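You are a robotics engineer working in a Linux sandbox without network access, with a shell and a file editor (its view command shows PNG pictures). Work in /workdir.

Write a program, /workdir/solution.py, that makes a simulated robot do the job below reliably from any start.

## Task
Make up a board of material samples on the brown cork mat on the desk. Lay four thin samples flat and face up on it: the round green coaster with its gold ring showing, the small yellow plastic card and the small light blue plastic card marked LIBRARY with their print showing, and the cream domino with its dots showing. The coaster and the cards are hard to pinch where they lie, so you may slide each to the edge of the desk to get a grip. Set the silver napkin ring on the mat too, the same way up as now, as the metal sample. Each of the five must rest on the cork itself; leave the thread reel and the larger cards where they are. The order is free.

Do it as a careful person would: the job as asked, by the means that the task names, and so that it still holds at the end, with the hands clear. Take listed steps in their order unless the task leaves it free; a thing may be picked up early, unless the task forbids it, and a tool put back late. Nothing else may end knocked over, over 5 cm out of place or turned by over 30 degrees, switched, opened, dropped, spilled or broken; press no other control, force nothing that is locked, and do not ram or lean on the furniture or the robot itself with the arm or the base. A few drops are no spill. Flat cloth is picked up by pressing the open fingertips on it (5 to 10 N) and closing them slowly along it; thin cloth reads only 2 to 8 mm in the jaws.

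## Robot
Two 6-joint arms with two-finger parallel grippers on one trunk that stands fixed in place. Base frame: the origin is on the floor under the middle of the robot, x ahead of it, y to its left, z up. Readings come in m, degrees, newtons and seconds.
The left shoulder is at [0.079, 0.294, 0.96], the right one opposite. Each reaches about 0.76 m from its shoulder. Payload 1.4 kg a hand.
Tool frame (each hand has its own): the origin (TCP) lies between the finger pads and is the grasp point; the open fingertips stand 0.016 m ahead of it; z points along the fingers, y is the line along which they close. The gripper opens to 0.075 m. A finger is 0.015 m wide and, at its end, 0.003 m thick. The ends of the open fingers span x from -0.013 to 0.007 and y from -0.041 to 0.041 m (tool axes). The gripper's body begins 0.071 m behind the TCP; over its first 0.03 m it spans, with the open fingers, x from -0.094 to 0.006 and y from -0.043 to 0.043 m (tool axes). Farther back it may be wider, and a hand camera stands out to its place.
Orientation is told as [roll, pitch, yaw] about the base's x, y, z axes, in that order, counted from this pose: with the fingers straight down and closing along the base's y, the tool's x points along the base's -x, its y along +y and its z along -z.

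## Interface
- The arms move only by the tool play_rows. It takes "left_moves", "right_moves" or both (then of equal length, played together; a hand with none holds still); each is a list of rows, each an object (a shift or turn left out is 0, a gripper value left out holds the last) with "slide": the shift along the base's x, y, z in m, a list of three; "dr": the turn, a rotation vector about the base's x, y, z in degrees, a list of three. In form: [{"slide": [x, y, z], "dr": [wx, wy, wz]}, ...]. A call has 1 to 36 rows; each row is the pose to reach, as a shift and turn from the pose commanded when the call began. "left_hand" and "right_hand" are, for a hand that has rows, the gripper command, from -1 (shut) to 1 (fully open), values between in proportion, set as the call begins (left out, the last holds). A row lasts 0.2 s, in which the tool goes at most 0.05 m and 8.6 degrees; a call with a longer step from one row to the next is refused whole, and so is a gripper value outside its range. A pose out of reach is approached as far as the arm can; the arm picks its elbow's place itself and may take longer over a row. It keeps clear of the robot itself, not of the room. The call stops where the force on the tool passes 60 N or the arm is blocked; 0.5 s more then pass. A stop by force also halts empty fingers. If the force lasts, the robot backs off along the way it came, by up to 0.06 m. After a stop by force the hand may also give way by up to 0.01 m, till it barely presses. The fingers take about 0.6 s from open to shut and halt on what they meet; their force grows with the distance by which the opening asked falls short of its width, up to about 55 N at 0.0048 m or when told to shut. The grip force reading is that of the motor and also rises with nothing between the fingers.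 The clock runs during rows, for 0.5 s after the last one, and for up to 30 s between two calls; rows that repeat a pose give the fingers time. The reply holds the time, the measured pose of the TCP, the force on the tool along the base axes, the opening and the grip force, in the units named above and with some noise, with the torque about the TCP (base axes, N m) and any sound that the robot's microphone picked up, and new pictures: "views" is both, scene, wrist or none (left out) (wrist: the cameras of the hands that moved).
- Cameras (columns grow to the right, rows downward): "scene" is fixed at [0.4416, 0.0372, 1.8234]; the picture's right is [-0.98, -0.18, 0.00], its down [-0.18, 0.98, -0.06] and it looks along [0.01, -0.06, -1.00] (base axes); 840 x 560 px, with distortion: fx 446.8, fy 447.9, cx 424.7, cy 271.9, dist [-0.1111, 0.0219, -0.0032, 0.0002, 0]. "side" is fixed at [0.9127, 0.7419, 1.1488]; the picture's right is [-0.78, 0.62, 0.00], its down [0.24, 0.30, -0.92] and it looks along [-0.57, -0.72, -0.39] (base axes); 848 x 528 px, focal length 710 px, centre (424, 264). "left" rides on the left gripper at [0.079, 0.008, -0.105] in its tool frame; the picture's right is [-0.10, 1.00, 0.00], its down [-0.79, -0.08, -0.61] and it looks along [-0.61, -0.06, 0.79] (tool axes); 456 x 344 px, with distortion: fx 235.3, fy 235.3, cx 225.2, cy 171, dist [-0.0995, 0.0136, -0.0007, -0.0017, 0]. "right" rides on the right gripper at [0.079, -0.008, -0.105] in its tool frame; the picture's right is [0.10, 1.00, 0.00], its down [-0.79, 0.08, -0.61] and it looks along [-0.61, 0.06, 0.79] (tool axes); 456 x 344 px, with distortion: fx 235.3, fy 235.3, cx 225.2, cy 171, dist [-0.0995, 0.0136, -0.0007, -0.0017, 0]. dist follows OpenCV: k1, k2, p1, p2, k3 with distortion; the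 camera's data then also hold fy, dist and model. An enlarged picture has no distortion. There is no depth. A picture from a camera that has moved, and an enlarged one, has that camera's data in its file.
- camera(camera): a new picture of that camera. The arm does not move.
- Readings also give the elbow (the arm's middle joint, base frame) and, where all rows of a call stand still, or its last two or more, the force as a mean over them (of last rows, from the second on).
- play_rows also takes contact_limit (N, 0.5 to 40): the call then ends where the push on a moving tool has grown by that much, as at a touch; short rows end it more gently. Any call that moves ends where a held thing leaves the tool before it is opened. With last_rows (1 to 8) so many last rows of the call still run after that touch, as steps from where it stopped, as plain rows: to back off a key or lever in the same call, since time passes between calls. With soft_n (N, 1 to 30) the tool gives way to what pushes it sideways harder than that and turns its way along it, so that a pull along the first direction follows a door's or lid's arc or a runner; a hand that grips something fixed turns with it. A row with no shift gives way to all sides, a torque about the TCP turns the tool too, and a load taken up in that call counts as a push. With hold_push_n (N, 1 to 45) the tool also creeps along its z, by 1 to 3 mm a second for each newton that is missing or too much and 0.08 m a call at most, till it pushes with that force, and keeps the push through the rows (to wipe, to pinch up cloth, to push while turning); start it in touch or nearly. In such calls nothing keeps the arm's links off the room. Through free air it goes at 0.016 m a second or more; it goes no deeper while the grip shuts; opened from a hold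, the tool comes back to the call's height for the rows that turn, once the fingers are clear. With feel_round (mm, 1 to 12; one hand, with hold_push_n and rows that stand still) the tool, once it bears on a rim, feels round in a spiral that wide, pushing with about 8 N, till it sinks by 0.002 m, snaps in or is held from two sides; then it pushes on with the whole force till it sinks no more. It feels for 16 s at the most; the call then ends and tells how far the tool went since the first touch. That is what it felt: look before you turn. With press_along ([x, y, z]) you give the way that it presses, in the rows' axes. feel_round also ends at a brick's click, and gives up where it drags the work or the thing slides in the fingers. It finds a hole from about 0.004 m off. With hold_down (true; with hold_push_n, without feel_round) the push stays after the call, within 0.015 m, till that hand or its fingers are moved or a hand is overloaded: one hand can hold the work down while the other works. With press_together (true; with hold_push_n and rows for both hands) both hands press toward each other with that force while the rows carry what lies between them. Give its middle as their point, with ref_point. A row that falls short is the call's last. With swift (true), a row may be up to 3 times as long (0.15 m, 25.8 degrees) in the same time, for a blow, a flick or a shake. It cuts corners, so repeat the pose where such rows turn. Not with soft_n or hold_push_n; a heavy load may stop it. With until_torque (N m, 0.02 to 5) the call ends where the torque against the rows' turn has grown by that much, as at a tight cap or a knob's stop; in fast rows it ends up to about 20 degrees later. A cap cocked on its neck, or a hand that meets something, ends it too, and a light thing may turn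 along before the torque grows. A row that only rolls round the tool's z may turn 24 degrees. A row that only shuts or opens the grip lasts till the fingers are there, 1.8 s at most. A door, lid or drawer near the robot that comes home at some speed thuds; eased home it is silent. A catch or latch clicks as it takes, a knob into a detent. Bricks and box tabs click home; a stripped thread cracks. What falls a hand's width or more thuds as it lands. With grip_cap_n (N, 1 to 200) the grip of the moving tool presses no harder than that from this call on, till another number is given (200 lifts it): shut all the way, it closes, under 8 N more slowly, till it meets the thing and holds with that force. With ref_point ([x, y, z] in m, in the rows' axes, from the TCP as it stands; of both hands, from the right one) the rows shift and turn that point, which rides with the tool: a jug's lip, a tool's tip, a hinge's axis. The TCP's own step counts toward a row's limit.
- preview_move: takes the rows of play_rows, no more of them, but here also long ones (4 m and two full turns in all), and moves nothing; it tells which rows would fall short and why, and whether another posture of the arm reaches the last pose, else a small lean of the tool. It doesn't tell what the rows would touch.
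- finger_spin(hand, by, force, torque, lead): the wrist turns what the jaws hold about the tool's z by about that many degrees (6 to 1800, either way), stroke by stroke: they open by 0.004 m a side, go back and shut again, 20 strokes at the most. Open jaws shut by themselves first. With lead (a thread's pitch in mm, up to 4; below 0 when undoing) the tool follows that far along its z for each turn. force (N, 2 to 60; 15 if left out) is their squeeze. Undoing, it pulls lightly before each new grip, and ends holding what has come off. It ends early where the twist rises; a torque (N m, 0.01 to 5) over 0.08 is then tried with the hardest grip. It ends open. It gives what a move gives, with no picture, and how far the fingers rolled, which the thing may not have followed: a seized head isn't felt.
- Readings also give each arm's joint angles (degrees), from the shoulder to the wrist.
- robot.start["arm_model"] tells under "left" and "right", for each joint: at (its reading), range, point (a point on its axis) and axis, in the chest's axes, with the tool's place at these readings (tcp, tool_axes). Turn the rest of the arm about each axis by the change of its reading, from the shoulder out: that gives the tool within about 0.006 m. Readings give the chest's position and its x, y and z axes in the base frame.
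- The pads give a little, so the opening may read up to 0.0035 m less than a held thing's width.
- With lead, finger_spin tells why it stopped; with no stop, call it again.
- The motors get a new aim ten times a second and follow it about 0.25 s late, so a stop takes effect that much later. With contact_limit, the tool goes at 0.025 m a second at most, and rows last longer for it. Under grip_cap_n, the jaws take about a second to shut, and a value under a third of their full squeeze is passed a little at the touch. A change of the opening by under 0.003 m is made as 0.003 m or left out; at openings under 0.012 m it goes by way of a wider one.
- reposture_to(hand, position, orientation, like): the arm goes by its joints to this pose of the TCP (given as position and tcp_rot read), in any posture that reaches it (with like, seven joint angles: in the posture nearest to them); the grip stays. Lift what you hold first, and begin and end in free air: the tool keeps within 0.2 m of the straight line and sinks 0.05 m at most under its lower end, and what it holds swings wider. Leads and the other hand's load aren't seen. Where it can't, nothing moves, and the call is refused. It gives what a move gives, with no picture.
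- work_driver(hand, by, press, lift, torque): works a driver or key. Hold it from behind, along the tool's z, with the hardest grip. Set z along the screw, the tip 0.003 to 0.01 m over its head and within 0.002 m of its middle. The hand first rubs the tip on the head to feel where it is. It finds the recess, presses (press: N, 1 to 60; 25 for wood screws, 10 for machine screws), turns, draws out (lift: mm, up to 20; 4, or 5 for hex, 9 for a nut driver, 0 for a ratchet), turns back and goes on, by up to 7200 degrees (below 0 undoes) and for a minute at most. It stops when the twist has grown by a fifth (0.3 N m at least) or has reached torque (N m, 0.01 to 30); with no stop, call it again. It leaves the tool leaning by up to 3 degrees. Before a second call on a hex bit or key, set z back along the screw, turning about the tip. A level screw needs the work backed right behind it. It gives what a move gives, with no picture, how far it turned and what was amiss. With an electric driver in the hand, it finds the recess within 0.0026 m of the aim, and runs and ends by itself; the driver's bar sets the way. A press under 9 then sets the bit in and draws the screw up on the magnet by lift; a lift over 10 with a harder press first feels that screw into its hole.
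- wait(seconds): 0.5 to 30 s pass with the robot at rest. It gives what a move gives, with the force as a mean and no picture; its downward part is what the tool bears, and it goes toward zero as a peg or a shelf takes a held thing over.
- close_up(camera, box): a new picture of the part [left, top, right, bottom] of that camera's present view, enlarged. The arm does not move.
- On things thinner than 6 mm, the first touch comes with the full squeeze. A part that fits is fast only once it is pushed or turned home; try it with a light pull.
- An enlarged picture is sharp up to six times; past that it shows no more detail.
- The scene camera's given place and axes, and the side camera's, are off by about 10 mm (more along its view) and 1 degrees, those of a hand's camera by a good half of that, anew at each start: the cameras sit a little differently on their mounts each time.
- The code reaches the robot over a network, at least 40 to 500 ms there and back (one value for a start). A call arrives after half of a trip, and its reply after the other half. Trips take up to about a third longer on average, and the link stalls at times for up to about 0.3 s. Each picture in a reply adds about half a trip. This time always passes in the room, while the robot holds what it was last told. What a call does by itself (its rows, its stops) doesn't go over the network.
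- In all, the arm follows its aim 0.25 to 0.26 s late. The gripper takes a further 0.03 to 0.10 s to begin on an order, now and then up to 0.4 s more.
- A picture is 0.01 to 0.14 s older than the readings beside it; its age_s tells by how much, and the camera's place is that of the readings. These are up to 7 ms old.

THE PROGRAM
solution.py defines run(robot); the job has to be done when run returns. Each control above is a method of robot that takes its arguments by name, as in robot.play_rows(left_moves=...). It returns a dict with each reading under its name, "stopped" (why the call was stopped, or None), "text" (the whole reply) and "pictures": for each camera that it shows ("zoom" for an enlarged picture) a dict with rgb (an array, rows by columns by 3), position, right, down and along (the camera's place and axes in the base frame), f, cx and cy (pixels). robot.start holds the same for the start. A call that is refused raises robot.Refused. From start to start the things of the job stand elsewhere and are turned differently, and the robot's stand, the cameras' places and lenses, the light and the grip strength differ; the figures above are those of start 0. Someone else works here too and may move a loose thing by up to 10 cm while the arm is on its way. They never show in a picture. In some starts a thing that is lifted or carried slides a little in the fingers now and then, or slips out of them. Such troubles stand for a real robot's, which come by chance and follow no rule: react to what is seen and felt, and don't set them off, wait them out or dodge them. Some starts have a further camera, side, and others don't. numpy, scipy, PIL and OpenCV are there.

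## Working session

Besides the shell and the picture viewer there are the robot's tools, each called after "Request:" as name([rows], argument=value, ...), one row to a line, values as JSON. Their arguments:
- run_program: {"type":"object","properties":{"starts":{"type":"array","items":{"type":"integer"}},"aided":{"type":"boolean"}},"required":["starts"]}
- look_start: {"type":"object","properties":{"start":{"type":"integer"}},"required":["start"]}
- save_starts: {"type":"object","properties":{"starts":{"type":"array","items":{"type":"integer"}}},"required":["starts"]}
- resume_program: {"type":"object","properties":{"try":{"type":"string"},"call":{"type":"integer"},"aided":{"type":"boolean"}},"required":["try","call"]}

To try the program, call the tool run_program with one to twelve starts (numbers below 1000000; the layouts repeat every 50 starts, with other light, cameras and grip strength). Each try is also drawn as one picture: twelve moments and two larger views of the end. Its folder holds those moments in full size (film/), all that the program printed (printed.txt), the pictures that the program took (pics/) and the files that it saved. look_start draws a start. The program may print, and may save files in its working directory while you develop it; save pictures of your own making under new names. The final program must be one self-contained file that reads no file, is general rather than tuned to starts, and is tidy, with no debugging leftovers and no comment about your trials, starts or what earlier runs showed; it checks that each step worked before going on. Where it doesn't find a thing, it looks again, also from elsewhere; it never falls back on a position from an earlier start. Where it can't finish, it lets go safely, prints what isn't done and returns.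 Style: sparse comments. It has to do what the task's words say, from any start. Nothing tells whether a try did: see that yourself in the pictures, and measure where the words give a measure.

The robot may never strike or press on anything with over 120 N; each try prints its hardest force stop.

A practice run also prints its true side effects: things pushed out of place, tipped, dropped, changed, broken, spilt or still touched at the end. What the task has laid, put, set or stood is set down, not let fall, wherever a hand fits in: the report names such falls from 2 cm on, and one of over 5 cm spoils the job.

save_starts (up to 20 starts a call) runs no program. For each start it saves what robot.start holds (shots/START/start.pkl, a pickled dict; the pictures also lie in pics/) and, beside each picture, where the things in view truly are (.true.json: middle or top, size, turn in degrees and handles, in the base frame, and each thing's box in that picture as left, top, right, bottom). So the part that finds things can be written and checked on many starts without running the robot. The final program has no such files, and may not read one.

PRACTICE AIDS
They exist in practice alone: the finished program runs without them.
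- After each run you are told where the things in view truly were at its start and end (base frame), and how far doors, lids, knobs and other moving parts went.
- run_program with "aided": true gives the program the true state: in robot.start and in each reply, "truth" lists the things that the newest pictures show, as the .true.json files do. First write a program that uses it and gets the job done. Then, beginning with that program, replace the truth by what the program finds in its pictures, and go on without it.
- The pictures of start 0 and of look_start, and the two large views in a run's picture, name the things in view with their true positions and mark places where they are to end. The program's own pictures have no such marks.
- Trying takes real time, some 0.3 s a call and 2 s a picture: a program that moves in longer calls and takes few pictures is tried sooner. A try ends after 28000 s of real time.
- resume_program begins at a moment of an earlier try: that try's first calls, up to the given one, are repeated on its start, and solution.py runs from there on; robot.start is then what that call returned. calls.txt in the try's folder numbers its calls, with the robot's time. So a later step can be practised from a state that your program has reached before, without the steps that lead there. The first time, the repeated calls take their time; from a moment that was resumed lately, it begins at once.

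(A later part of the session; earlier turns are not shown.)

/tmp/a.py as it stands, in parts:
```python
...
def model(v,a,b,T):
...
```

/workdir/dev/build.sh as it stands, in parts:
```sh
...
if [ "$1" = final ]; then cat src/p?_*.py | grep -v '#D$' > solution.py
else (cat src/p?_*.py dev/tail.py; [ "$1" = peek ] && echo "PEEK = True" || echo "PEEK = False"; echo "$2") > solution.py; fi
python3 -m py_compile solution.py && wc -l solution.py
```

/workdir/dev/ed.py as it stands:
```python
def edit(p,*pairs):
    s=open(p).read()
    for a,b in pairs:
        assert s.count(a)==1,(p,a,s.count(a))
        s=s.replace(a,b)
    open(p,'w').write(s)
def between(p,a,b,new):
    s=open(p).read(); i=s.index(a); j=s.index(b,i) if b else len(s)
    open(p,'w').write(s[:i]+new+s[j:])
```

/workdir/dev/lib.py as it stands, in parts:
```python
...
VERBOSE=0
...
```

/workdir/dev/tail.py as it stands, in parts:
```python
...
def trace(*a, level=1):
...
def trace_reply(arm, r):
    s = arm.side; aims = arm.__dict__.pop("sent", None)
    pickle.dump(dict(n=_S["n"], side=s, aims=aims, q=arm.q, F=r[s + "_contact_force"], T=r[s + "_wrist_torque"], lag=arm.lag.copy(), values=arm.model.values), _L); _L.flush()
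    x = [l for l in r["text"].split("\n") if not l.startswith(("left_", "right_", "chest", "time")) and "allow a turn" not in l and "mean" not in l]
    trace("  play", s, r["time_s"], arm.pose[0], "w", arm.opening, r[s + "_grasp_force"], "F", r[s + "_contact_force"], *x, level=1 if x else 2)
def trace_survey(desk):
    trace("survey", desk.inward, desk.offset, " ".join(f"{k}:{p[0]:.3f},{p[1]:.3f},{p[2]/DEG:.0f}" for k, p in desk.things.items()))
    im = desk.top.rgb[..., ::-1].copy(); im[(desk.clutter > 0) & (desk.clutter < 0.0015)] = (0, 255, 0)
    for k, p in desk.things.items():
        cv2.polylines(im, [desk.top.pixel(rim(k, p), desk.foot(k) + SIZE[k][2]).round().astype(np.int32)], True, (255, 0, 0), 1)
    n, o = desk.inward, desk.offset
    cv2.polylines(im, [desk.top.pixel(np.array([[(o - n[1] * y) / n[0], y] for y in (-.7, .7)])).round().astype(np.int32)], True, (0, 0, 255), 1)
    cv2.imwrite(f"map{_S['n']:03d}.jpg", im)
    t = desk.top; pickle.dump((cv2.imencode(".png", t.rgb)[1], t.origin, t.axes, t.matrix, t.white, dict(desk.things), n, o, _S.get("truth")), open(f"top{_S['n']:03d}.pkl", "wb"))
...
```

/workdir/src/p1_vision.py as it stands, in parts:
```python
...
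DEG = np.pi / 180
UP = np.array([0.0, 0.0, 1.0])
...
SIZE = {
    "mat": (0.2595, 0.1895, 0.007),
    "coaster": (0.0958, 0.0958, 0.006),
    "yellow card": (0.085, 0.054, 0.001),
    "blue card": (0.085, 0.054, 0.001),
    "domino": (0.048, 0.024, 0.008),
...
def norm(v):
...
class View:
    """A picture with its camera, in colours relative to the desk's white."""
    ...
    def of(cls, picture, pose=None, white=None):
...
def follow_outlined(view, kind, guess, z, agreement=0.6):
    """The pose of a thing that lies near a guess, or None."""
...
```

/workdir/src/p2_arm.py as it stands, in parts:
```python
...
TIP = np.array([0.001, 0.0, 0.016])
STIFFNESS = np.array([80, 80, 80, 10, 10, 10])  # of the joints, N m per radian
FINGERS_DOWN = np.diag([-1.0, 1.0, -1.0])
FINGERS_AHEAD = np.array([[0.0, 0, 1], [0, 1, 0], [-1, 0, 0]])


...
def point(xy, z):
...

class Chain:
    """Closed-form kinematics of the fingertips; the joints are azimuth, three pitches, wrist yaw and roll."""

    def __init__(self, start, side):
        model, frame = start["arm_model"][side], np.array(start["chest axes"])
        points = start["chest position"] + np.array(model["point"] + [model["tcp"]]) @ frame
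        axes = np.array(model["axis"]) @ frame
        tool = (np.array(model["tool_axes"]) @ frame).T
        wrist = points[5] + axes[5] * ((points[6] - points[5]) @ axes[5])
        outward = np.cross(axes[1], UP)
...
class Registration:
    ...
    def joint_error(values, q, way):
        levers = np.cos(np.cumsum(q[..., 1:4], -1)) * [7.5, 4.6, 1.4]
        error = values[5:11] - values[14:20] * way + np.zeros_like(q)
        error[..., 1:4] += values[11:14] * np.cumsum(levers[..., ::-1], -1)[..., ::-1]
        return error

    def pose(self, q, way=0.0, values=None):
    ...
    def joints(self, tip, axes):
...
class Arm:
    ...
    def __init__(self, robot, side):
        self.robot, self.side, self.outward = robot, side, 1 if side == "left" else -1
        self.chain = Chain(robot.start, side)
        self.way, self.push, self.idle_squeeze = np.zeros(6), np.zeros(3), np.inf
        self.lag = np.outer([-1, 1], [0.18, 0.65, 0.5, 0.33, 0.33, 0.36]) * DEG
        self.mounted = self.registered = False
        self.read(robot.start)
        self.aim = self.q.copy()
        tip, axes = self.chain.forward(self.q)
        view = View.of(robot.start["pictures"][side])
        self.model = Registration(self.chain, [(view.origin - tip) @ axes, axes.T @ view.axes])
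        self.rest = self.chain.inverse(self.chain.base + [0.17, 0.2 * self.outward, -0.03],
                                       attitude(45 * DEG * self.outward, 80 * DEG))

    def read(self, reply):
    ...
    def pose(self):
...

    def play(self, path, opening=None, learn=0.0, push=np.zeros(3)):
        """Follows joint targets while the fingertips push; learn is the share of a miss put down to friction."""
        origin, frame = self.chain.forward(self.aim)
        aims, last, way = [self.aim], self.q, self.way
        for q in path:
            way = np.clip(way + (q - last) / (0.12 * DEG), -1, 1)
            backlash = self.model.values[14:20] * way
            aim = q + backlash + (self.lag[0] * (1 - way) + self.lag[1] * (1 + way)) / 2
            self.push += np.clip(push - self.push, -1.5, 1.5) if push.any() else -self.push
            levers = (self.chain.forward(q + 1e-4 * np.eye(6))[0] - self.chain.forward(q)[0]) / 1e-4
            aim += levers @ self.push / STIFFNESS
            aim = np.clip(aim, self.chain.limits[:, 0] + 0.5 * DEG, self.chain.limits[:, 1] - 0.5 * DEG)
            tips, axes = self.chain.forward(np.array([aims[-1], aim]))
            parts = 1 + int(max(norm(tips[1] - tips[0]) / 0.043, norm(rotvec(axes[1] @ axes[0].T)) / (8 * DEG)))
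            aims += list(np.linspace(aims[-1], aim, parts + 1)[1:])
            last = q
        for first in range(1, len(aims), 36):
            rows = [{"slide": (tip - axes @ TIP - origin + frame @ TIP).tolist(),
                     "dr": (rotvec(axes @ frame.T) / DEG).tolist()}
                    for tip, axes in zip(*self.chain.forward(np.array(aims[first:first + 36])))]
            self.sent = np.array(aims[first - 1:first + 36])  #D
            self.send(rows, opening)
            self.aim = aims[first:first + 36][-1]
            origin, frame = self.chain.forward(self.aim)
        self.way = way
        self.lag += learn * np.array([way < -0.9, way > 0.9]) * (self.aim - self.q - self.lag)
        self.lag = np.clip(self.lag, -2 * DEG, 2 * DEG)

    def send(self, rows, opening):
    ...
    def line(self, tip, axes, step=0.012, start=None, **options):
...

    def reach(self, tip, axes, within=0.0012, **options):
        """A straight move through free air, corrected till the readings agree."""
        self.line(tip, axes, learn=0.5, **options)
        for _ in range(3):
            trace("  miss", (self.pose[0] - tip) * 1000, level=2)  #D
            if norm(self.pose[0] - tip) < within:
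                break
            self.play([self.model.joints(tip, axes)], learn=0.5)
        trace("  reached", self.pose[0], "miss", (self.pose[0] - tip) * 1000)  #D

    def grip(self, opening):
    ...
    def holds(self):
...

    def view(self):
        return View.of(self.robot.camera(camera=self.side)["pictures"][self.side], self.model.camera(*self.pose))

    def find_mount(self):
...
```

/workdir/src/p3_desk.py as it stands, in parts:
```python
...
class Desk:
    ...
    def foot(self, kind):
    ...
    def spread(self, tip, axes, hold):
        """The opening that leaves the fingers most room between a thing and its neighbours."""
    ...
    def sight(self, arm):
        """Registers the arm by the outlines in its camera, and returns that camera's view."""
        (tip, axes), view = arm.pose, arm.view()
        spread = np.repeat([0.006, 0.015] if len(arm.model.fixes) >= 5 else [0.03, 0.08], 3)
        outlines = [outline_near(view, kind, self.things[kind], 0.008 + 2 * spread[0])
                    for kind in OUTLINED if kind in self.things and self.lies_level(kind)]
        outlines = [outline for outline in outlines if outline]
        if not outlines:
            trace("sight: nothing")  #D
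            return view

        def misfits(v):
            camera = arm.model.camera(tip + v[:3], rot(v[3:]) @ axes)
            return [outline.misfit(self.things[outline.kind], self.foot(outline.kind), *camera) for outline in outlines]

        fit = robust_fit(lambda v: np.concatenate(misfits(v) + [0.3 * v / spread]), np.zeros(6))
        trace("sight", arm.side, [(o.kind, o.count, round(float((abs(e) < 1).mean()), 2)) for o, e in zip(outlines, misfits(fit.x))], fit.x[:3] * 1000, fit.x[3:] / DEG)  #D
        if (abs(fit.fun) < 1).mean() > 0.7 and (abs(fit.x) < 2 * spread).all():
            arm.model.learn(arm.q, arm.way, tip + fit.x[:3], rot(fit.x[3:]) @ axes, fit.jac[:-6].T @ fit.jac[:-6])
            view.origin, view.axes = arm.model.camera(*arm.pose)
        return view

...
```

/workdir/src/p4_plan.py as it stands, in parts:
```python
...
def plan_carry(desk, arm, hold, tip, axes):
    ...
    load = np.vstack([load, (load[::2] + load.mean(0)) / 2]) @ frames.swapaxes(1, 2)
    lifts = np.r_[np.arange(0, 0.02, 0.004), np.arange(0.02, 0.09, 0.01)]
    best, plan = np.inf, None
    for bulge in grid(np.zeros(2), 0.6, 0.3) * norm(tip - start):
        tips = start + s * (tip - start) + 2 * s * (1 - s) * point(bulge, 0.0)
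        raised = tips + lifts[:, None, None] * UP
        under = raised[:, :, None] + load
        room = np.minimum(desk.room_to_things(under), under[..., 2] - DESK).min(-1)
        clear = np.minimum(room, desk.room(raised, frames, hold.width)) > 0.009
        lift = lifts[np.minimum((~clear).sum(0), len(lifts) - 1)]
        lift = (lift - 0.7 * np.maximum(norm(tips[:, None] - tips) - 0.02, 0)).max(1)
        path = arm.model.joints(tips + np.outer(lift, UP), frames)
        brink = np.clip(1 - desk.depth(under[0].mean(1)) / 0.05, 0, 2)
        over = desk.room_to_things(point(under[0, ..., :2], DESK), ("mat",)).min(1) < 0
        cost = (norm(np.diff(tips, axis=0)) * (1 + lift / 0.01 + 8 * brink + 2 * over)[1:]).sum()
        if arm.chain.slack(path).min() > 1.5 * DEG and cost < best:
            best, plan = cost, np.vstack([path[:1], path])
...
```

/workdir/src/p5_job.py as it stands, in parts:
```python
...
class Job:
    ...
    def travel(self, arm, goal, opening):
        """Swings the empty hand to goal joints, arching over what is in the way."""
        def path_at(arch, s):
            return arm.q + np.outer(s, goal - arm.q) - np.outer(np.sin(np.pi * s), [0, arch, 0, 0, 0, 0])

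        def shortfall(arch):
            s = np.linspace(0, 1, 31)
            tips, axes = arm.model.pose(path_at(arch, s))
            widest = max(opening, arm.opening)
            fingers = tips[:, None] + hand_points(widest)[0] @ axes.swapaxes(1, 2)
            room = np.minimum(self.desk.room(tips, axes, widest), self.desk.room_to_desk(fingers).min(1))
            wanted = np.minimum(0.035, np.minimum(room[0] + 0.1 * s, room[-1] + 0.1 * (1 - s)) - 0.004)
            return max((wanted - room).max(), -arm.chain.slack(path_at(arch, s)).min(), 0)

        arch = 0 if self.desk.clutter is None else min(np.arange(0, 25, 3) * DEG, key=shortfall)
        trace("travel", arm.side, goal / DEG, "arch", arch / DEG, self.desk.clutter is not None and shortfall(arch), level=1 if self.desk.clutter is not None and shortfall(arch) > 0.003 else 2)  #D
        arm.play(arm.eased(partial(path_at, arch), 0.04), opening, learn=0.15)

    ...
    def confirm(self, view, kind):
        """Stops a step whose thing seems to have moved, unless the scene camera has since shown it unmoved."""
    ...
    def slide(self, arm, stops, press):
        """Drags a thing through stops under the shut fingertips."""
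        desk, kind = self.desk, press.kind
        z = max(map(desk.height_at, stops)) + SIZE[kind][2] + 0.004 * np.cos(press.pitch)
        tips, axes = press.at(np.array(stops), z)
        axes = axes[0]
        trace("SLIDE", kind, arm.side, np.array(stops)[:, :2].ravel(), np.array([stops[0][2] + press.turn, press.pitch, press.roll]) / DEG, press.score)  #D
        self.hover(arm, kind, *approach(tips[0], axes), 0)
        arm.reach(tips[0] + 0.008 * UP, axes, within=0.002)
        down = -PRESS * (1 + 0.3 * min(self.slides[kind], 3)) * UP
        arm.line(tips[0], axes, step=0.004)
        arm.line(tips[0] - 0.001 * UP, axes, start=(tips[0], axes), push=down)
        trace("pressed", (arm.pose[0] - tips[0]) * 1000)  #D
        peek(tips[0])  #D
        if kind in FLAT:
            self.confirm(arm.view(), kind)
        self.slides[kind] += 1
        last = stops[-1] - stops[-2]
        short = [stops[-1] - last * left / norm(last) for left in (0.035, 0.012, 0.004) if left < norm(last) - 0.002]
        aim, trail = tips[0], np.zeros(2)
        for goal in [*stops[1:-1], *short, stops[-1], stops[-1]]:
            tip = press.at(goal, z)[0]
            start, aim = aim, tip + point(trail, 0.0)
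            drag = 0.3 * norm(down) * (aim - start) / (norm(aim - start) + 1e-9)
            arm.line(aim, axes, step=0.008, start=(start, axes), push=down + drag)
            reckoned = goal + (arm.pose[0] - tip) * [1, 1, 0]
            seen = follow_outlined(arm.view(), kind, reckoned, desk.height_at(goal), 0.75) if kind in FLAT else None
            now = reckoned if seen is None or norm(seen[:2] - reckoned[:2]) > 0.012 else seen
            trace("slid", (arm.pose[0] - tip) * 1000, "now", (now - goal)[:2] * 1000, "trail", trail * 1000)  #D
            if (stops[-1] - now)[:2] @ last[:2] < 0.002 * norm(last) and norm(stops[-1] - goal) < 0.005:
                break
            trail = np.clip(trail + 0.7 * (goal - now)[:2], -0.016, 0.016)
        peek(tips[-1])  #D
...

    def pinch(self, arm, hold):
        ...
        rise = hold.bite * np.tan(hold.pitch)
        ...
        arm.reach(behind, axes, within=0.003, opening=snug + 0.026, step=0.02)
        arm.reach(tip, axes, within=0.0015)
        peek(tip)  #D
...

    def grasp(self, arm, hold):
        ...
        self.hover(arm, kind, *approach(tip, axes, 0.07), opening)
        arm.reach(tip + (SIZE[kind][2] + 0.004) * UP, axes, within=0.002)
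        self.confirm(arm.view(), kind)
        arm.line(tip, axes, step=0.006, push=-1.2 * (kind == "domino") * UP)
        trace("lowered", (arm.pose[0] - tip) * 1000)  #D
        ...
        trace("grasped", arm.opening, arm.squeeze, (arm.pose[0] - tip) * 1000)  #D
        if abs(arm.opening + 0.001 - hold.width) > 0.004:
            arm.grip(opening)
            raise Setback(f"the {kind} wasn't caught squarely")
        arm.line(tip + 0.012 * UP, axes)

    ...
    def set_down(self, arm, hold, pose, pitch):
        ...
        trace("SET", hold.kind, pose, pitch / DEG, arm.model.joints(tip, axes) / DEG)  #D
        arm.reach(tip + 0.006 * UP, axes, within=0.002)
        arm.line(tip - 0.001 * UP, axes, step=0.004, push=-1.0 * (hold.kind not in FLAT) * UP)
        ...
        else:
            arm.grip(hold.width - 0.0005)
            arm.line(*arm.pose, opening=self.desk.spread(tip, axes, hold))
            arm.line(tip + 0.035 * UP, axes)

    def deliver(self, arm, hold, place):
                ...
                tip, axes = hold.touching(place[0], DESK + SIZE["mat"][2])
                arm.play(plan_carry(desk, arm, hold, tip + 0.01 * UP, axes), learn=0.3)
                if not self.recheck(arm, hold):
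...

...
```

```bash
cd /workdir && cat > /tmp/e.py <<'E'
exec(open('dev/ed.py').read())
edit('src/p2_arm.py',
('''STIFFNESS = np.array([80, 80, 80, 10, 10, 10])  # of the joints, N m per radian
''','''STIFFNESS = np.array([80, 80, 80, 10, 10, 10])  # of the joints, N m per radian
FRICTION = np.array([[0.19, 0.02, 0.16, 0.14, 0.31, 0.19], [0, 0.078, 0.04, 0.16, 0, 0]]) * DEG  # lag, and per N m
DROOP = np.array([0, 0.14, 0.09, 0, 0, 0]) * DEG
'''),
('''class Chain:
''','''def weight_torques(q):
    levers = np.cos(np.cumsum(q[..., 1:4], -1)) * [7.5, 4.6, 1.4]
    torques = np.zeros_like(q)
    torques[..., 1:4] = np.cumsum(levers[..., ::-1], -1)[..., ::-1]
    return torques


class Chain:
'''),
('''        levers = np.cos(np.cumsum(q[..., 1:4], -1)) * [7.5, 4.6, 1.4]
        error = values[5:11] - values[14:20] * way + np.zeros_like(q)
        error[..., 1:4] += values[11:14] * np.cumsum(levers[..., ::-1], -1)[..., ::-1]
''','''        error = values[5:11] - values[14:20] * way + np.zeros_like(q)
        error[..., 1:4] += values[11:14] * weight_torques(q)[..., 1:4]
'''),
('''        self.lag = np.outer([-1, 1], [0.18, 0.65, 0.5, 0.33, 0.33, 0.36]) * DEG
''',''),
('''    def play(self, path, opening=None, learn=0.0, push=np.zeros(3)):
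        """Follows joint targets while the fingertips push; learn is the share of a miss put down to friction."""
''','''    def play(self, path, opening=None, push=np.zeros(3)):
        """Follows joint targets while the fingertips push with a force."""
'''),
('''            backlash = self.model.values[14:20] * way
            aim = q + backlash + (self.lag[0] * (1 - way) + self.lag[1] * (1 + way)) / 2
''','''            aim = q - DROOP + way * (self.model.values[14:20] + FRICTION[0] + FRICTION[1] * abs(weight_torques(q)))
'''),
('''        self.lag += learn * np.array([way < -0.9, way > 0.9]) * (self.aim - self.q - self.lag)
        self.lag = np.clip(self.lag, -2 * DEG, 2 * DEG)
''',''),
('''    def reach(self, tip, axes, within=0.0012, **options):''','''    def reach(self, tip, axes, within=0.002, **options):'''),
('''        self.line(tip, axes, learn=0.5, **options)
        for _ in range(3):
            trace("  miss", (self.pose[0] - tip) * 1000, level=2)  #D
            if norm(self.pose[0] - tip) < within:
                break
            self.play([self.model.joints(tip, axes)], learn=0.5)
''','''        self.line(tip, axes, **options)
        aim = tip
        for _ in range(3):
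            miss = self.pose[0] - tip
            trace("  miss", miss * 1000, level=2)  #D
            if norm(miss) < within:
                break
            aim = aim - 0.5 * miss
            self.play([self.model.joints(aim, axes)])
'''),
('''    def view(self):
        return View.of(self.robot.camera(camera=self.side)["pictures"][self.side], self.model.camera(*self.pose))
''','''    def view(self, height=None):
        """A picture from the hand camera; height is that of the fingertips where they bear on something."""
        tip, axes = self.pose
        camera = self.model.camera(tip if height is None else point(tip[:2], height), axes)
        return View.of(self.robot.camera(camera=self.side)["pictures"][self.side], camera)
'''))
edit('src/p5_job.py',
(', opening, learn=0.15)',', opening)'),
('arm.reach(tips[0] + 0.008 * UP, axes, within=0.002)','arm.reach(tips[0] + 0.008 * UP, axes, within=0.003)'),
('''            self.confirm(arm.view(), kind)
        self.slides''','''            self.confirm(arm.view(z), kind)
        self.slides'''),
('follow_outlined(arm.view(), kind','follow_outlined(arm.view(z), kind'),
('arm.reach(tip, axes, within=0.0015)','arm.reach(tip, axes)'),
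('''        arm.reach(tip + (SIZE[kind][2] + 0.004) * UP, axes, within=0.002)
        self.confirm(arm.view(), kind)
''','''        arm.reach(tip + (SIZE[kind][2] + 0.004) * UP, axes)
        if kind == "ring":
            self.confirm(arm.view(), kind)
'''),
('abs(arm.opening + 0.001 - hold.width) > 0.004','not -0.006 < arm.opening - hold.width < 0.003'),
('arm.reach(tip + 0.006 * UP, axes, within=0.002)','arm.reach(tip + 0.008 * UP, axes, within=0.0025)'),
('''            arm.grip(hold.width - 0.0005)
            arm.line(*arm.pose, opening=self.desk.spread(tip, axes, hold))
            arm.line(tip + 0.035 * UP, axes)
''','''            arm.grip(hold.width + 0.003)
            tip = arm.pose[0]
            arm.line(tip + 0.005 * UP, axes)
            arm.line(tip + 0.035 * UP, axes, opening=self.desk.spread(tip, axes, hold))
'''),
('tip + 0.01 * UP, axes), learn=0.3)','tip + 0.013 * UP, axes))'),
('arm.line(tip + 0.012 * UP, axes)','arm.line(tip + 0.014 * UP, axes)'))
edit('src/p4_plan.py',('hold.width)) > 0.009','hold.width)) > 0.012'))
edit('src/p3_desk.py',
('''        if (abs(fit.fun) < 1).mean() > 0.7 and''','''        trace_sight(self, arm, outlines, fit, tip, axes)  #D
        if (abs(fit.fun) < 1).mean() > 0.7 and'''))
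edit('dev/tail.py',(', lag=arm.lag.copy()',', way=arm.way.copy()'),
('def trace_survey','''_G = open("sights.pkl", "wb")
def trace_sight(desk, arm, outlines, fit, tip, axes):
    pickle.dump(dict(n=_S["n"], side=arm.side, q=arm.q, way=arm.way, mount=arm.model.mount, values=arm.model.values, x=fit.x, fun=fit.fun, tip=tip, axes=axes, held=arm.holds(),
        outlines=[(o.kind, o.rays, o.pixel_angle, desk.things[o.kind], desk.foot(o.kind)) for o in outlines], info=fit.jac[:-6].T @ fit.jac[:-6]), _G); _G.flush()
def trace_survey'''))
E
python3 /tmp/e.py && dev/build.sh dev
```

```text
1646 solution.py
```

Request:
run_program(starts=[10,11,12,13,14,15,16,17], aided=true)

```text
start 10: the program ran to its end; ended at 562 s after 298 calls; force stops 0; side effects: none; picture: runs/010_start10/film.png
truly, at the start (base frame, m): coaster middle [0.584, -0.21, 0.745], turned -42.0 degrees; cork mat middle [0.604, 0.042, 0.746], turned 96.0 degrees; expired card middle [0.59, -0.336, 0.743], turned -48.0 degrees; expired card middle [0.512, 0.304, 0.743], turned -95.0 degrees; domino middle [0.699, -0.141, 0.746], turned 26.0 degrees; napkin ring middle [0.654, 0.407, 0.756], turned -157.0 degrees
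truly, at the end (base frame, m): coaster middle [0.643, 0.009, 0.752], turned 7.0 degrees; cork mat middle [0.604, 0.042, 0.746], turned 96.0 degrees; expired card middle [0.571, 0.117, 0.75], turned 15.0 degrees; expired card middle [0.564, 0.029, 0.75], turned -106.0 degrees; domino middle [0.57, -0.058, 0.753], turned 7.0 degrees; napkin ring middle [0.65, 0.137, 0.763], turned -177.0 degrees
truly, parts that move: label printer power button slides from 0 (shut) to 2 (open) mm: -0 at the start, -0 to -0 on the way, -0 at the end; label printer z key slides from 0 (shut) to 2 (open) mm: -0 at the start, -0 to -0 on the way, -0 at the end; label printer x key slides from 0 (shut) to 2 (open) mm: -0 at the start, -0 to -0 on the way, -0 at the end; label printer clear button slides from 0 (shut) to 2 (open) mm: -0 at the start, -0 to -0 on the way, -0 at the end; label printer c key slides from 0 (shut) to 2 (open) mm: -0 at the start, -0 to -0 on the way, -0 at the end; label printer v key slides from 0 (shut) to 2 (open) mm: -0 at the start, -0 to -0 on the way, -0 at the end; label printer a key slides from 0 (shut) to 2 (open) mm: -0 at the start, -0 to -0 on the way, -0 at the end; label printer b key slides from 0 (shut) to 2 (open) mm: -0 at the start, -0 to -0 on the way, -0 at the end
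Looking again: the coaster isn't where it was.

start 11: the program ran to its end; ended at 956 s after 568 calls; force stops 0; side effects: none; picture: runs/010_start11/film.png
truly, at the start (base frame, m): coaster middle [0.411, -0.316, 0.732], turned 158.0 degrees; cork mat middle [0.505, 0.03, 0.733], turned -18.0 degrees; expired card middle [0.442, -0.425, 0.73], turned 16.0 degrees; expired card middle [0.526, 0.353, 0.73], turned 26.0 degrees; domino middle [0.592, -0.178, 0.733], turned -73.0 degrees; napkin ring middle [0.617, 0.333, 0.743], turned -86.0 degrees; thread reel middle [0.574, -0.344, 0.752], turned 173.0 degrees; recipe card middle [0.651, -0.464, 0.73], turned -94.0 degrees; lesson bill middle [0.639, -0.653, 0.73], turned -103.0 degrees; rechargeable battery middle [0.717, 0.234, 0.754], turned -97.0 degrees
truly, at the end (base frame, m): coaster middle [0.449, 0.014, 0.739], turned -176.0 degrees; cork mat middle [0.505, 0.03, 0.733], turned -18.0 degrees; expired card middle [0.365, -0.416, 0.73], turned 15.0 degrees; expired card middle [0.553, -0.031, 0.737], turned 4.0 degrees; domino middle [0.443, 0.112, 0.74], turned -17.0 degrees; napkin ring middle [0.507, 0.085, 0.75], turned -92.0 degrees; thread reel middle [0.574, -0.344, 0.752], turned 173.0 degrees
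truly, parts that move: label printer power button slides from 0 (shut) to 2 (open) mm: -0 at the start, -0 to -0 on the way, -0 at the end; battery tester test button slides from 0 (shut) to 2 (open) mm: -0 at the start, -0 to -0 on the way, -0 at the end; laminator power switch turns from 0 (shut) to 20 (open) degrees: -0 at the start, -0 to -0 on the way, -0 at the end; label printer z key slides from 0 (shut) to 2 (open) mm: -0 at the start, -0 to -0 on the way, -0 at the end; label printer x key slides from 0 (shut) to 2 (open) mm: -0 at the start, -0 to -0 on the way, -0 at the end; label printer clear button slides from 0 (shut) to 2 (open) mm: -0 at the start, -0 to -0 on the way, -0 at the end; label printer c key slides from 0 (shut) to 2 (open) mm: -0 at the start, -0 to -0 on the way, -0 at the end; label printer a key slides from 0 (shut) to 2 (open) mm: -0 at the start, -0 to -0 on the way, -0 at the end
Looking again: the coaster isn't where it was.
Looking again: the coaster isn't where it was.
Looking again: the right arm stopped short: out of reach.
Looking again: the right arm stopped short: out of reach.
Looking again: the right arm stopped short: out of reach.
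Looking again: the right arm stopped short: out of reach.
Looking again: the blue card isn't where it was.
Looking again: the coaster isn't where it was.
Looking again: the right arm stopped short: out of reach.
Looking again: the right arm stopped short: out of reach.
Looking again: the right arm stopped short: out of reach.
Looking again: the right arm stopped short: out of reach.
Looking again: the right arm stopped short: out of reach.
Looking again: the right arm stopped short: out of reach.
Looking again: the right arm stopped short: out of reach.
Looking again: the right arm stopped short: out of reach.
Looking again: the right arm stopped short: out of reach.
Looking again: the right arm stopped short: out of reach.
Looking again: the right arm stopped short: out of reach.
Looking again: the right arm stopped short: out of reach.
Looking again: the right arm stopped short: out of reach.
Looking again: the right arm stopped short: out of reach.
Looking again: the right arm stopped short: out of reach.
Looking again: the right arm stopped short: out of reach.
Looking again: the right arm stopped short: out of reach.
Looking again: the right arm stopped short: out of reach.
Not done: the yellow card isn't in place on the mat.

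start 12: the program ran to its end; ended at 1287 s after 814 calls; force stops 0; side effects: coaster tipped; cork mat tipped; old card tipped; old card tipped; napkin ring on the floor; coaster on the floor; picture: runs/010_start12/film.png
truly, at the start (base frame, m): coaster middle [0.544, -0.228, 0.743], turned -74.0 degrees; cork mat middle [0.578, 0.051, 0.743], turned -81.0 degrees; expired card middle [0.522, -0.361, 0.74], turned 22.0 degrees; expired card middle [0.545, 0.284, 0.74], turned -61.0 degrees; domino middle [0.684, -0.244, 0.744], turned -7.0 degrees; napkin ring middle [0.702, 0.234, 0.754], turned 178.0 degrees
truly, at the end (base frame, m): coaster middle [-0.04, 0.557, 0.008], turned -72.0 degrees; cork mat middle [0.36, 0.226, 0.009], turned -114.0 degrees; expired card middle [0.306, 0.2, 0.005], turned 171.0 degrees; expired card middle [0.666, 0.492, 0.005], turned 133.0 degrees; domino middle [0.148, 1.361, 0.009], turned 79.0 degrees; napkin ring middle [0.4, 0.421, 0.019], turned 128.0 degrees
truly, parts that move: label printer power button slides from 0 (shut) to 2 (open) mm: -0 at the start, -0 to -0 on the way, -0 at the end; label printer clear button slides from 0 (shut) to 2 (open) mm: -0 at the start, -0 to -0 on the way, -0 at the end; label printer z key slides from 0 (shut) to 2 (open) mm: -0 at the start, -0 to -0 on the way, -0 at the end; label printer x key slides from 0 (shut) to 2 (open) mm: -0 at the start, -0 to -0 on the way, -0 at the end; label printer c key slides from 0 (shut) to 2 (open) mm: -0 at the start, -0 to -0 on the way, -0 at the end; label printer v key slides from 0 (shut) to 2 (open) mm: -0 at the start, -0 to -0 on the way, -0 at the end; label printer b key slides from 0 (shut)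 to 2 (open) mm: -0 at the start, -0 to -0 on the way, -0 at the end; label printer print button slides from 0 (shut) to 2 (open) mm: -0 at the start, -0 to -0 on the way, -0 at the end
Looking again: the coaster isn't where it was.
Looking again: the coaster isn't where it was.
Looking again: the coaster isn't where it was.
Looking again: the coaster isn't where it was.
Looking again: the blue card isn't where it was.
Looking again: the blue card isn't where it was.
Looking again: the blue card isn't where it was.
Looking again: the blue card isn't where it was.
Looking again: the blue card isn't where it was.
Looking again: the blue card isn't where it was.
Not done: the coaster wasn't found.
Not done: the yellow card wasn't found.
Not done: the blue card wasn't found.
Not done: the domino wasn't found.
Not done: the ring isn't in place on the mat.

start 13: the program ran to its end; ended at 480 s after 245 calls; force stops 0; side effects: none; picture: runs/010_start13/film.png
truly, at the start (base frame, m): coaster middle [0.487, -0.21, 0.735], turned -98.0 degrees; cork mat middle [0.542, 0.013, 0.736], turned -180.0 degrees; expired card middle [0.453, -0.373, 0.733], turned -177.0 degrees; expired card middle [0.531, 0.283, 0.733], turned 164.0 degrees; domino middle [0.644, -0.136, 0.736], turned 155.0 degrees; napkin ring middle [0.637, 0.329, 0.746], turned 27.0 degrees
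truly, at the end (base frame, m): coaster middle [0.484, -0.02, 0.742], turned -93.0 degrees; cork mat middle [0.544, 0.013, 0.736], turned -179.0 degrees; expired card middle [0.622, 0.059, 0.74], turned -90.0 degrees; expired card middle [0.602, -0.03, 0.74], turned 179.0 degrees; domino middle [0.469, 0.068, 0.743], turned -179.0 degrees; napkin ring middle [0.545, 0.061, 0.753], turned 21.0 degrees
truly, parts that move: label printer power button slides from 0 (shut) to 2 (open) mm: -0 at the start, -0 to -0 on the way, -0 at the end; label printer z key slides from 0 (shut) to 2 (open) mm: -0 at the start, -0 to -0 on the way, -0 at the end; label printer x key slides from 0 (shut) to 2 (open) mm: -0 at the start, -0 to -0 on the way, -0 at the end; label printer clear button slides from 0 (shut) to 2 (open) mm: -0 at the start, -0 to -0 on the way, -0 at the end; label printer c key slides from 0 (shut) to 2 (open) mm: -0 at the start, -0 to -0 on the way, -0 at the end; label printer print button slides from 0 (shut) to 2 (open) mm: -0 at the start, -0 to -0 on the way, -0 at the end; label printer v key slides from 0 (shut) to 2 (open) mm: -0 at the start, -0 to -0 on the way, -0 at the end; label printer b key slides from 0 (shut) to 2 (open) mm: -0 at the start, -0 to -0 on the way, -0 at the end
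Looking again: the coaster isn't where it was.

start 14: the program ran to its end; ended at 471 s after 270 calls; force stops 0; side effects: none; picture: runs/010_start14/film.png
truly, at the start (base frame, m): coaster middle [0.479, -0.086, 0.731], turned -178.0 degrees; cork mat middle [0.518, 0.091, 0.731], turned -175.0 degrees; expired card middle [0.602, -0.336, 0.728], turned -15.0 degrees; expired card middle [0.488, 0.418, 0.728], turned -22.0 degrees; domino middle [0.612, -0.094, 0.732], turned -5.0 degrees; napkin ring middle [0.512, 0.279, 0.742], turned 117.0 degrees; rechargeable battery middle [0.677, 0.351, 0.752], turned -85.0 degrees; rechargeable battery middle [0.672, 0.401, 0.752], turned -85.0 degrees; mobile phone middle [0.743, 0.237, 0.732], turned -85.0 degrees
truly, at the end (base frame, m): coaster middle [0.471, 0.065, 0.738], turned -160.0 degrees; cork mat middle [0.517, 0.093, 0.731], turned -176.0 degrees; expired card middle [0.602, 0.051, 0.735], turned 2.0 degrees; expired card middle [0.605, 0.131, 0.735], turned -95.0 degrees; domino middle [0.443, 0.137, 0.739], turned 17.0 degrees; napkin ring middle [0.527, 0.144, 0.749], turned 115.0 degrees
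truly, parts that move: label printer power button slides from 0 (shut) to 2 (open) mm: -0 at the start, -0 to -0 on the way, -0 at the end; label printer z key slides from 0 (shut) to 2 (open) mm: -0 at the start, -0 to -0 on the way, -0 at the end; label printer x key slides from 0 (shut) to 2 (open) mm: -0 at the start, -0 to -0 on the way, -0 at the end; battery tester test button slides from 0 (shut) to 2 (open) mm: -0 at the start, -0 to -0 on the way, -0 at the end; laminator power switch turns from 0 (shut) to 20 (open) degrees: -0 at the start, -0 to -0 on the way, -0 at the end; label printer clear button slides from 0 (shut) to 2 (open) mm: -0 at the start, -0 to -0 on the way, -0 at the end; label printer c key slides from 0 (shut) to 2 (open) mm: -0 at the start, -0 to -0 on the way, -0 at the end; label printer v key slides from 0 (shut) to 2 (open) mm: -0 at the start, -0 to -0 on the way, -0 at the end
Looking again: the coaster isn't where it was.
Looking again: the coaster isn't where it was.

start 15: the program ran to its end; ended at 458 s after 306 calls; force stops 0; side effects: none; picture: runs/010_start15/film.png
truly, at the start (base frame, m): coaster middle [0.532, -0.206, 0.73], turned 160.0 degrees; cork mat middle [0.593, 0.035, 0.731], turned -67.0 degrees; expired card middle [0.517, -0.423, 0.728], turned -177.0 degrees; expired card middle [0.554, 0.325, 0.728], turned -40.0 degrees; domino middle [0.62, -0.164, 0.731], turned 85.0 degrees; napkin ring middle [0.729, 0.313, 0.741], turned -76.0 degrees
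truly, at the end (base frame, m): coaster middle [0.654, -0.01, 0.737], turned -141.0 degrees; cork mat middle [0.593, 0.036, 0.731], turned -67.0 degrees; expired card middle [0.563, 0.057, 0.735], turned -151.0 degrees; expired card middle [0.578, -0.048, 0.735], turned -57.0 degrees; domino middle [0.512, 0.107, 0.738], turned 113.0 degrees; napkin ring middle [0.608, 0.139, 0.748], turned -70.0 degrees
truly, parts that move: label printer power button slides from 0 (shut) to 2 (open) mm: -0 at the start, -0 to -0 on the way, -0 at the end; label printer clear button slides from 0 (shut) to 2 (open) mm: -0 at the start, -0 to -0 on the way, -0 at the end; label printer z key slides from 0 (shut) to 2 (open) mm: -0 at the start, -0 to -0 on the way, -0 at the end; label printer x key slides from 0 (shut) to 2 (open) mm: -0 at the start, -0 to -0 on the way, -0 at the end; label printer c key slides from 0 (shut) to 2 (open) mm: -0 at the start, -0 to -0 on the way, -0 at the end; label printer v key slides from 0 (shut) to 2 (open) mm: -0 at the start, -0 to -0 on the way, -0 at the end; label printer a key slides from 0 (shut) to 2 (open) mm: -0 at the start, -0 to -0 on the way, -0 at the end; battery tester test button slides from 0 (shut) to 2 (open) mm: -0 at the start, -0 to -0 on the way, -0 at the end
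Looking again: the coaster isn't where it was.
Looking again: the ring isn't where it was.

start 16: the program ran to its end; ended at 625 s after 350 calls; force stops 0; side effects: none; picture: runs/010_start16/film.png
truly, at the start (base frame, m): coaster middle [0.489, -0.111, 0.734], turned -27.0 degrees; cork mat middle [0.5, 0.085, 0.734], turned 13.0 degrees; expired card middle [0.538, -0.345, 0.731], turned -150.0 degrees; expired card middle [0.46, 0.403, 0.731], turned -131.0 degrees; domino middle [0.641, -0.189, 0.735], turned 59.0 degrees; napkin ring middle [0.58, 0.29, 0.745], turned -121.0 degrees; rechargeable battery middle [0.669, 0.332, 0.755], turned -89.0 degrees; rechargeable battery middle [0.668, 0.382, 0.755], turned -89.0 degrees; mobile phone middle [0.728, 0.213, 0.735], turned -89.0 degrees; rechargeable battery middle [0.714, 0.333, 0.755], turned -89.0 degrees; blunt pencil middle [0.742, 0.094, 0.734], turned -175.0 degrees; rechargeable battery middle [0.713, 0.383, 0.755], turned -89.0 degrees; label printer power button middle [0.698, -0.058, 0.763], slid to -0.0 (shut 0.0, open 0.002); blunt pencil middle [0.743, 0.044, 0.734], turned 178.0 degrees; label printer z key middle [0.726, -0.061, 0.763], slid to -0.0 (shut 0.0, open 0.002)
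truly, at the end (base frame, m): coaster middle [0.449, 0.096, 0.741], turned 4.0 degrees; cork mat middle [0.5, 0.085, 0.734], turned 13.0 degrees; expired card middle [0.584, 0.064, 0.738], turned -165.0 degrees; expired card middle [0.554, 0.138, 0.738], turned -174.0 degrees; domino middle [0.5, 0.023, 0.742], turned 17.0 degrees; napkin ring middle [0.424, 0.014, 0.752], turned -128.0 degrees
truly, parts that move: label printer power button slides from 0 (shut) to 2 (open) mm: -0 at the start, -0 to -0 on the way, -0 at the end; label printer z key slides from 0 (shut) to 2 (open) mm: -0 at the start, -0 to -0 on the way, -0 at the end; label printer x key slides from 0 (shut) to 2 (open) mm: -0 at the start, -0 to -0 on the way, -0 at the end; label printer clear button slides from 0 (shut) to 2 (open) mm: -0 at the start, -0 to -0 on the way, -0 at the end; battery tester test button slides from 0 (shut) to 2 (open) mm: -0 at the start, -0 to -0 on the way, -0 at the end; label printer c key slides from 0 (shut) to 2 (open) mm: -0 at the start, -0 to -0 on the way, -0 at the end; label printer v key slides from 0 (shut) to 2 (open) mm: -0 at the start, -0 to -0 on the way, -0 at the end; label printer b key slides from 0 (shut) to 2 (open) mm: -0 at the start, -0 to -0 on the way, -0 at the end
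Looking again: the coaster isn't where it was.
Looking again: the yellow card isn't where it was.
Looking again: the left arm stopped short: stopped in row 4 (left hand): the held thing left the tool; the commanded pose is now the measured one.
Looking again: the blue card isn't in the fingers.
Looking again: the left arm stopped short: stopped in row 2 (left hand): the held thing left the tool; the commanded pose is now the measured one.
Looking again: the domino isn't where it was.
Looking again: the left arm stopped short: stopped in row 2 (left hand): the held thing left the tool; the commanded pose is now the measured one.
Looking again: the left arm stopped short: stopped in row 2 (left hand): the held thing left the tool; the commanded pose is now the measured one.
Looking again: the left arm stopped short: stopped in row 1 (left hand): the held thing left the tool; the commanded pose is now the measured one.

start 17: the program ran to its end; ended at 417 s after 235 calls; force stops 0; side effects: none; picture: runs/010_start17/film.png
truly, at the start (base frame, m): coaster middle [0.614, -0.135, 0.729], turned -41.0 degrees; cork mat middle [0.577, 0.094, 0.729], turned 25.0 degrees; expired card middle [0.552, -0.355, 0.726], turned 140.0 degrees; expired card middle [0.579, 0.433, 0.726], turned -117.0 degrees; domino middle [0.648, -0.249, 0.73], turned 147.0 degrees; napkin ring middle [0.67, 0.326, 0.74], turned 35.0 degrees; thread reel middle [0.719, -0.227, 0.748], turned -174.0 degrees
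truly, at the end (base frame, m): coaster middle [0.552, 0.04, 0.736], turned -31.0 degrees; cork mat middle [0.577, 0.094, 0.729], turned 25.0 degrees; expired card middle [0.564, 0.149, 0.733], turned -151.0 degrees; expired card middle [0.665, 0.092, 0.733], turned -160.0 degrees; domino middle [0.494, 0.103, 0.737], turned -149.0 degrees; napkin ring middle [0.634, 0.181, 0.747], turned 24.0 degrees
truly, parts that move: label printer power button slides from 0 (shut) to 2 (open) mm: -0 at the start, -0 to -0 on the way, -0 at the end; label printer z key slides from 0 (shut) to 2 (open) mm: -0 at the start, -0 to -0 on the way, -0 at the end; label printer x key slides from 0 (shut) to 2 (open) mm: -0 at the start, -0 to -0 on the way, -0 at the end; label printer a key slides from 0 (shut) to 2 (open) mm: -0 at the start, -0 to -0 on the way, -0 at the end; battery tester test button slides from 0 (shut) to 2 (open) mm: -0 at the start, -0 to -0 on the way, -0 at the end; laminator power switch turns from 0 (shut) to 20 (open) degrees: -0 at the start, -0 to -0 on the way, -0 at the end; label printer clear button slides from 0 (shut) to 2 (open) mm: -0 at the start, -0 to -0 on the way, -0 at the end; label printer print button slides from 0 (shut) to 2 (open) mm: -0 at the start, -0 to -0 on the way, -0 at the end
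Looking again: the yellow card isn't where it was.
```

```bash
cd /workdir && python3 dev/sum.py 010 | sed -E "s/the ([a-z ]+) isn't where it was/?\1/g; s/the right arm stopped short: out of reach/OOR/g; s/<[0-9]+ search[^>]*>/s/g" | cut -c1-900
```

```text
10 [298] cpu 40.98 n=5 border=12 gap=6 sC <70  ?coaster> sC pC sY sY pY sB pB sB gD gR
11 [568] cpu 98.0 n=5 border=-418 gap=15 sC sC sC <103  ?coaster> sC sC <135  ?coaster> sY pY <165  OOR> pY <173  OOR> pY <183  OOR> pY <191  OOR> sB pB <219  ?blue card> pB sB gD gR sC sC sC sC <375  ?coaster> sC pY <405  OOR> pY <413  OOR> pY <421  OOR> pY <429  OOR> pY <437  OOR> pY <445  OOR> pY <453  OOR> pY <461  OOR> pY <469  OOR> pY <477  OOR> pC pY <507  OOR> pY <515  OOR> pY <523  OOR> pY <531  OOR> pY <539  OOR> pY <547  OOR> pY <555  OOR> pY <563  OOR>Traceback (most recent call last):
  File "/workdir/dev/sum.py", line 16, in <module>
    b=min(border(k,T[k],T['mat']) for k in ks) if 'mat' in T else -9; g=min(gaps(k,T[k],o,T[o]) for k in ks for o in ks if o!=k)
                                                                        ~~~^^^^^^^^^^^^^^^^^^^^^^^^^^^^^^^^^^^^^^^^^^^^^^^^^^^^^
ValueError: min() iterable argument is empty
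```

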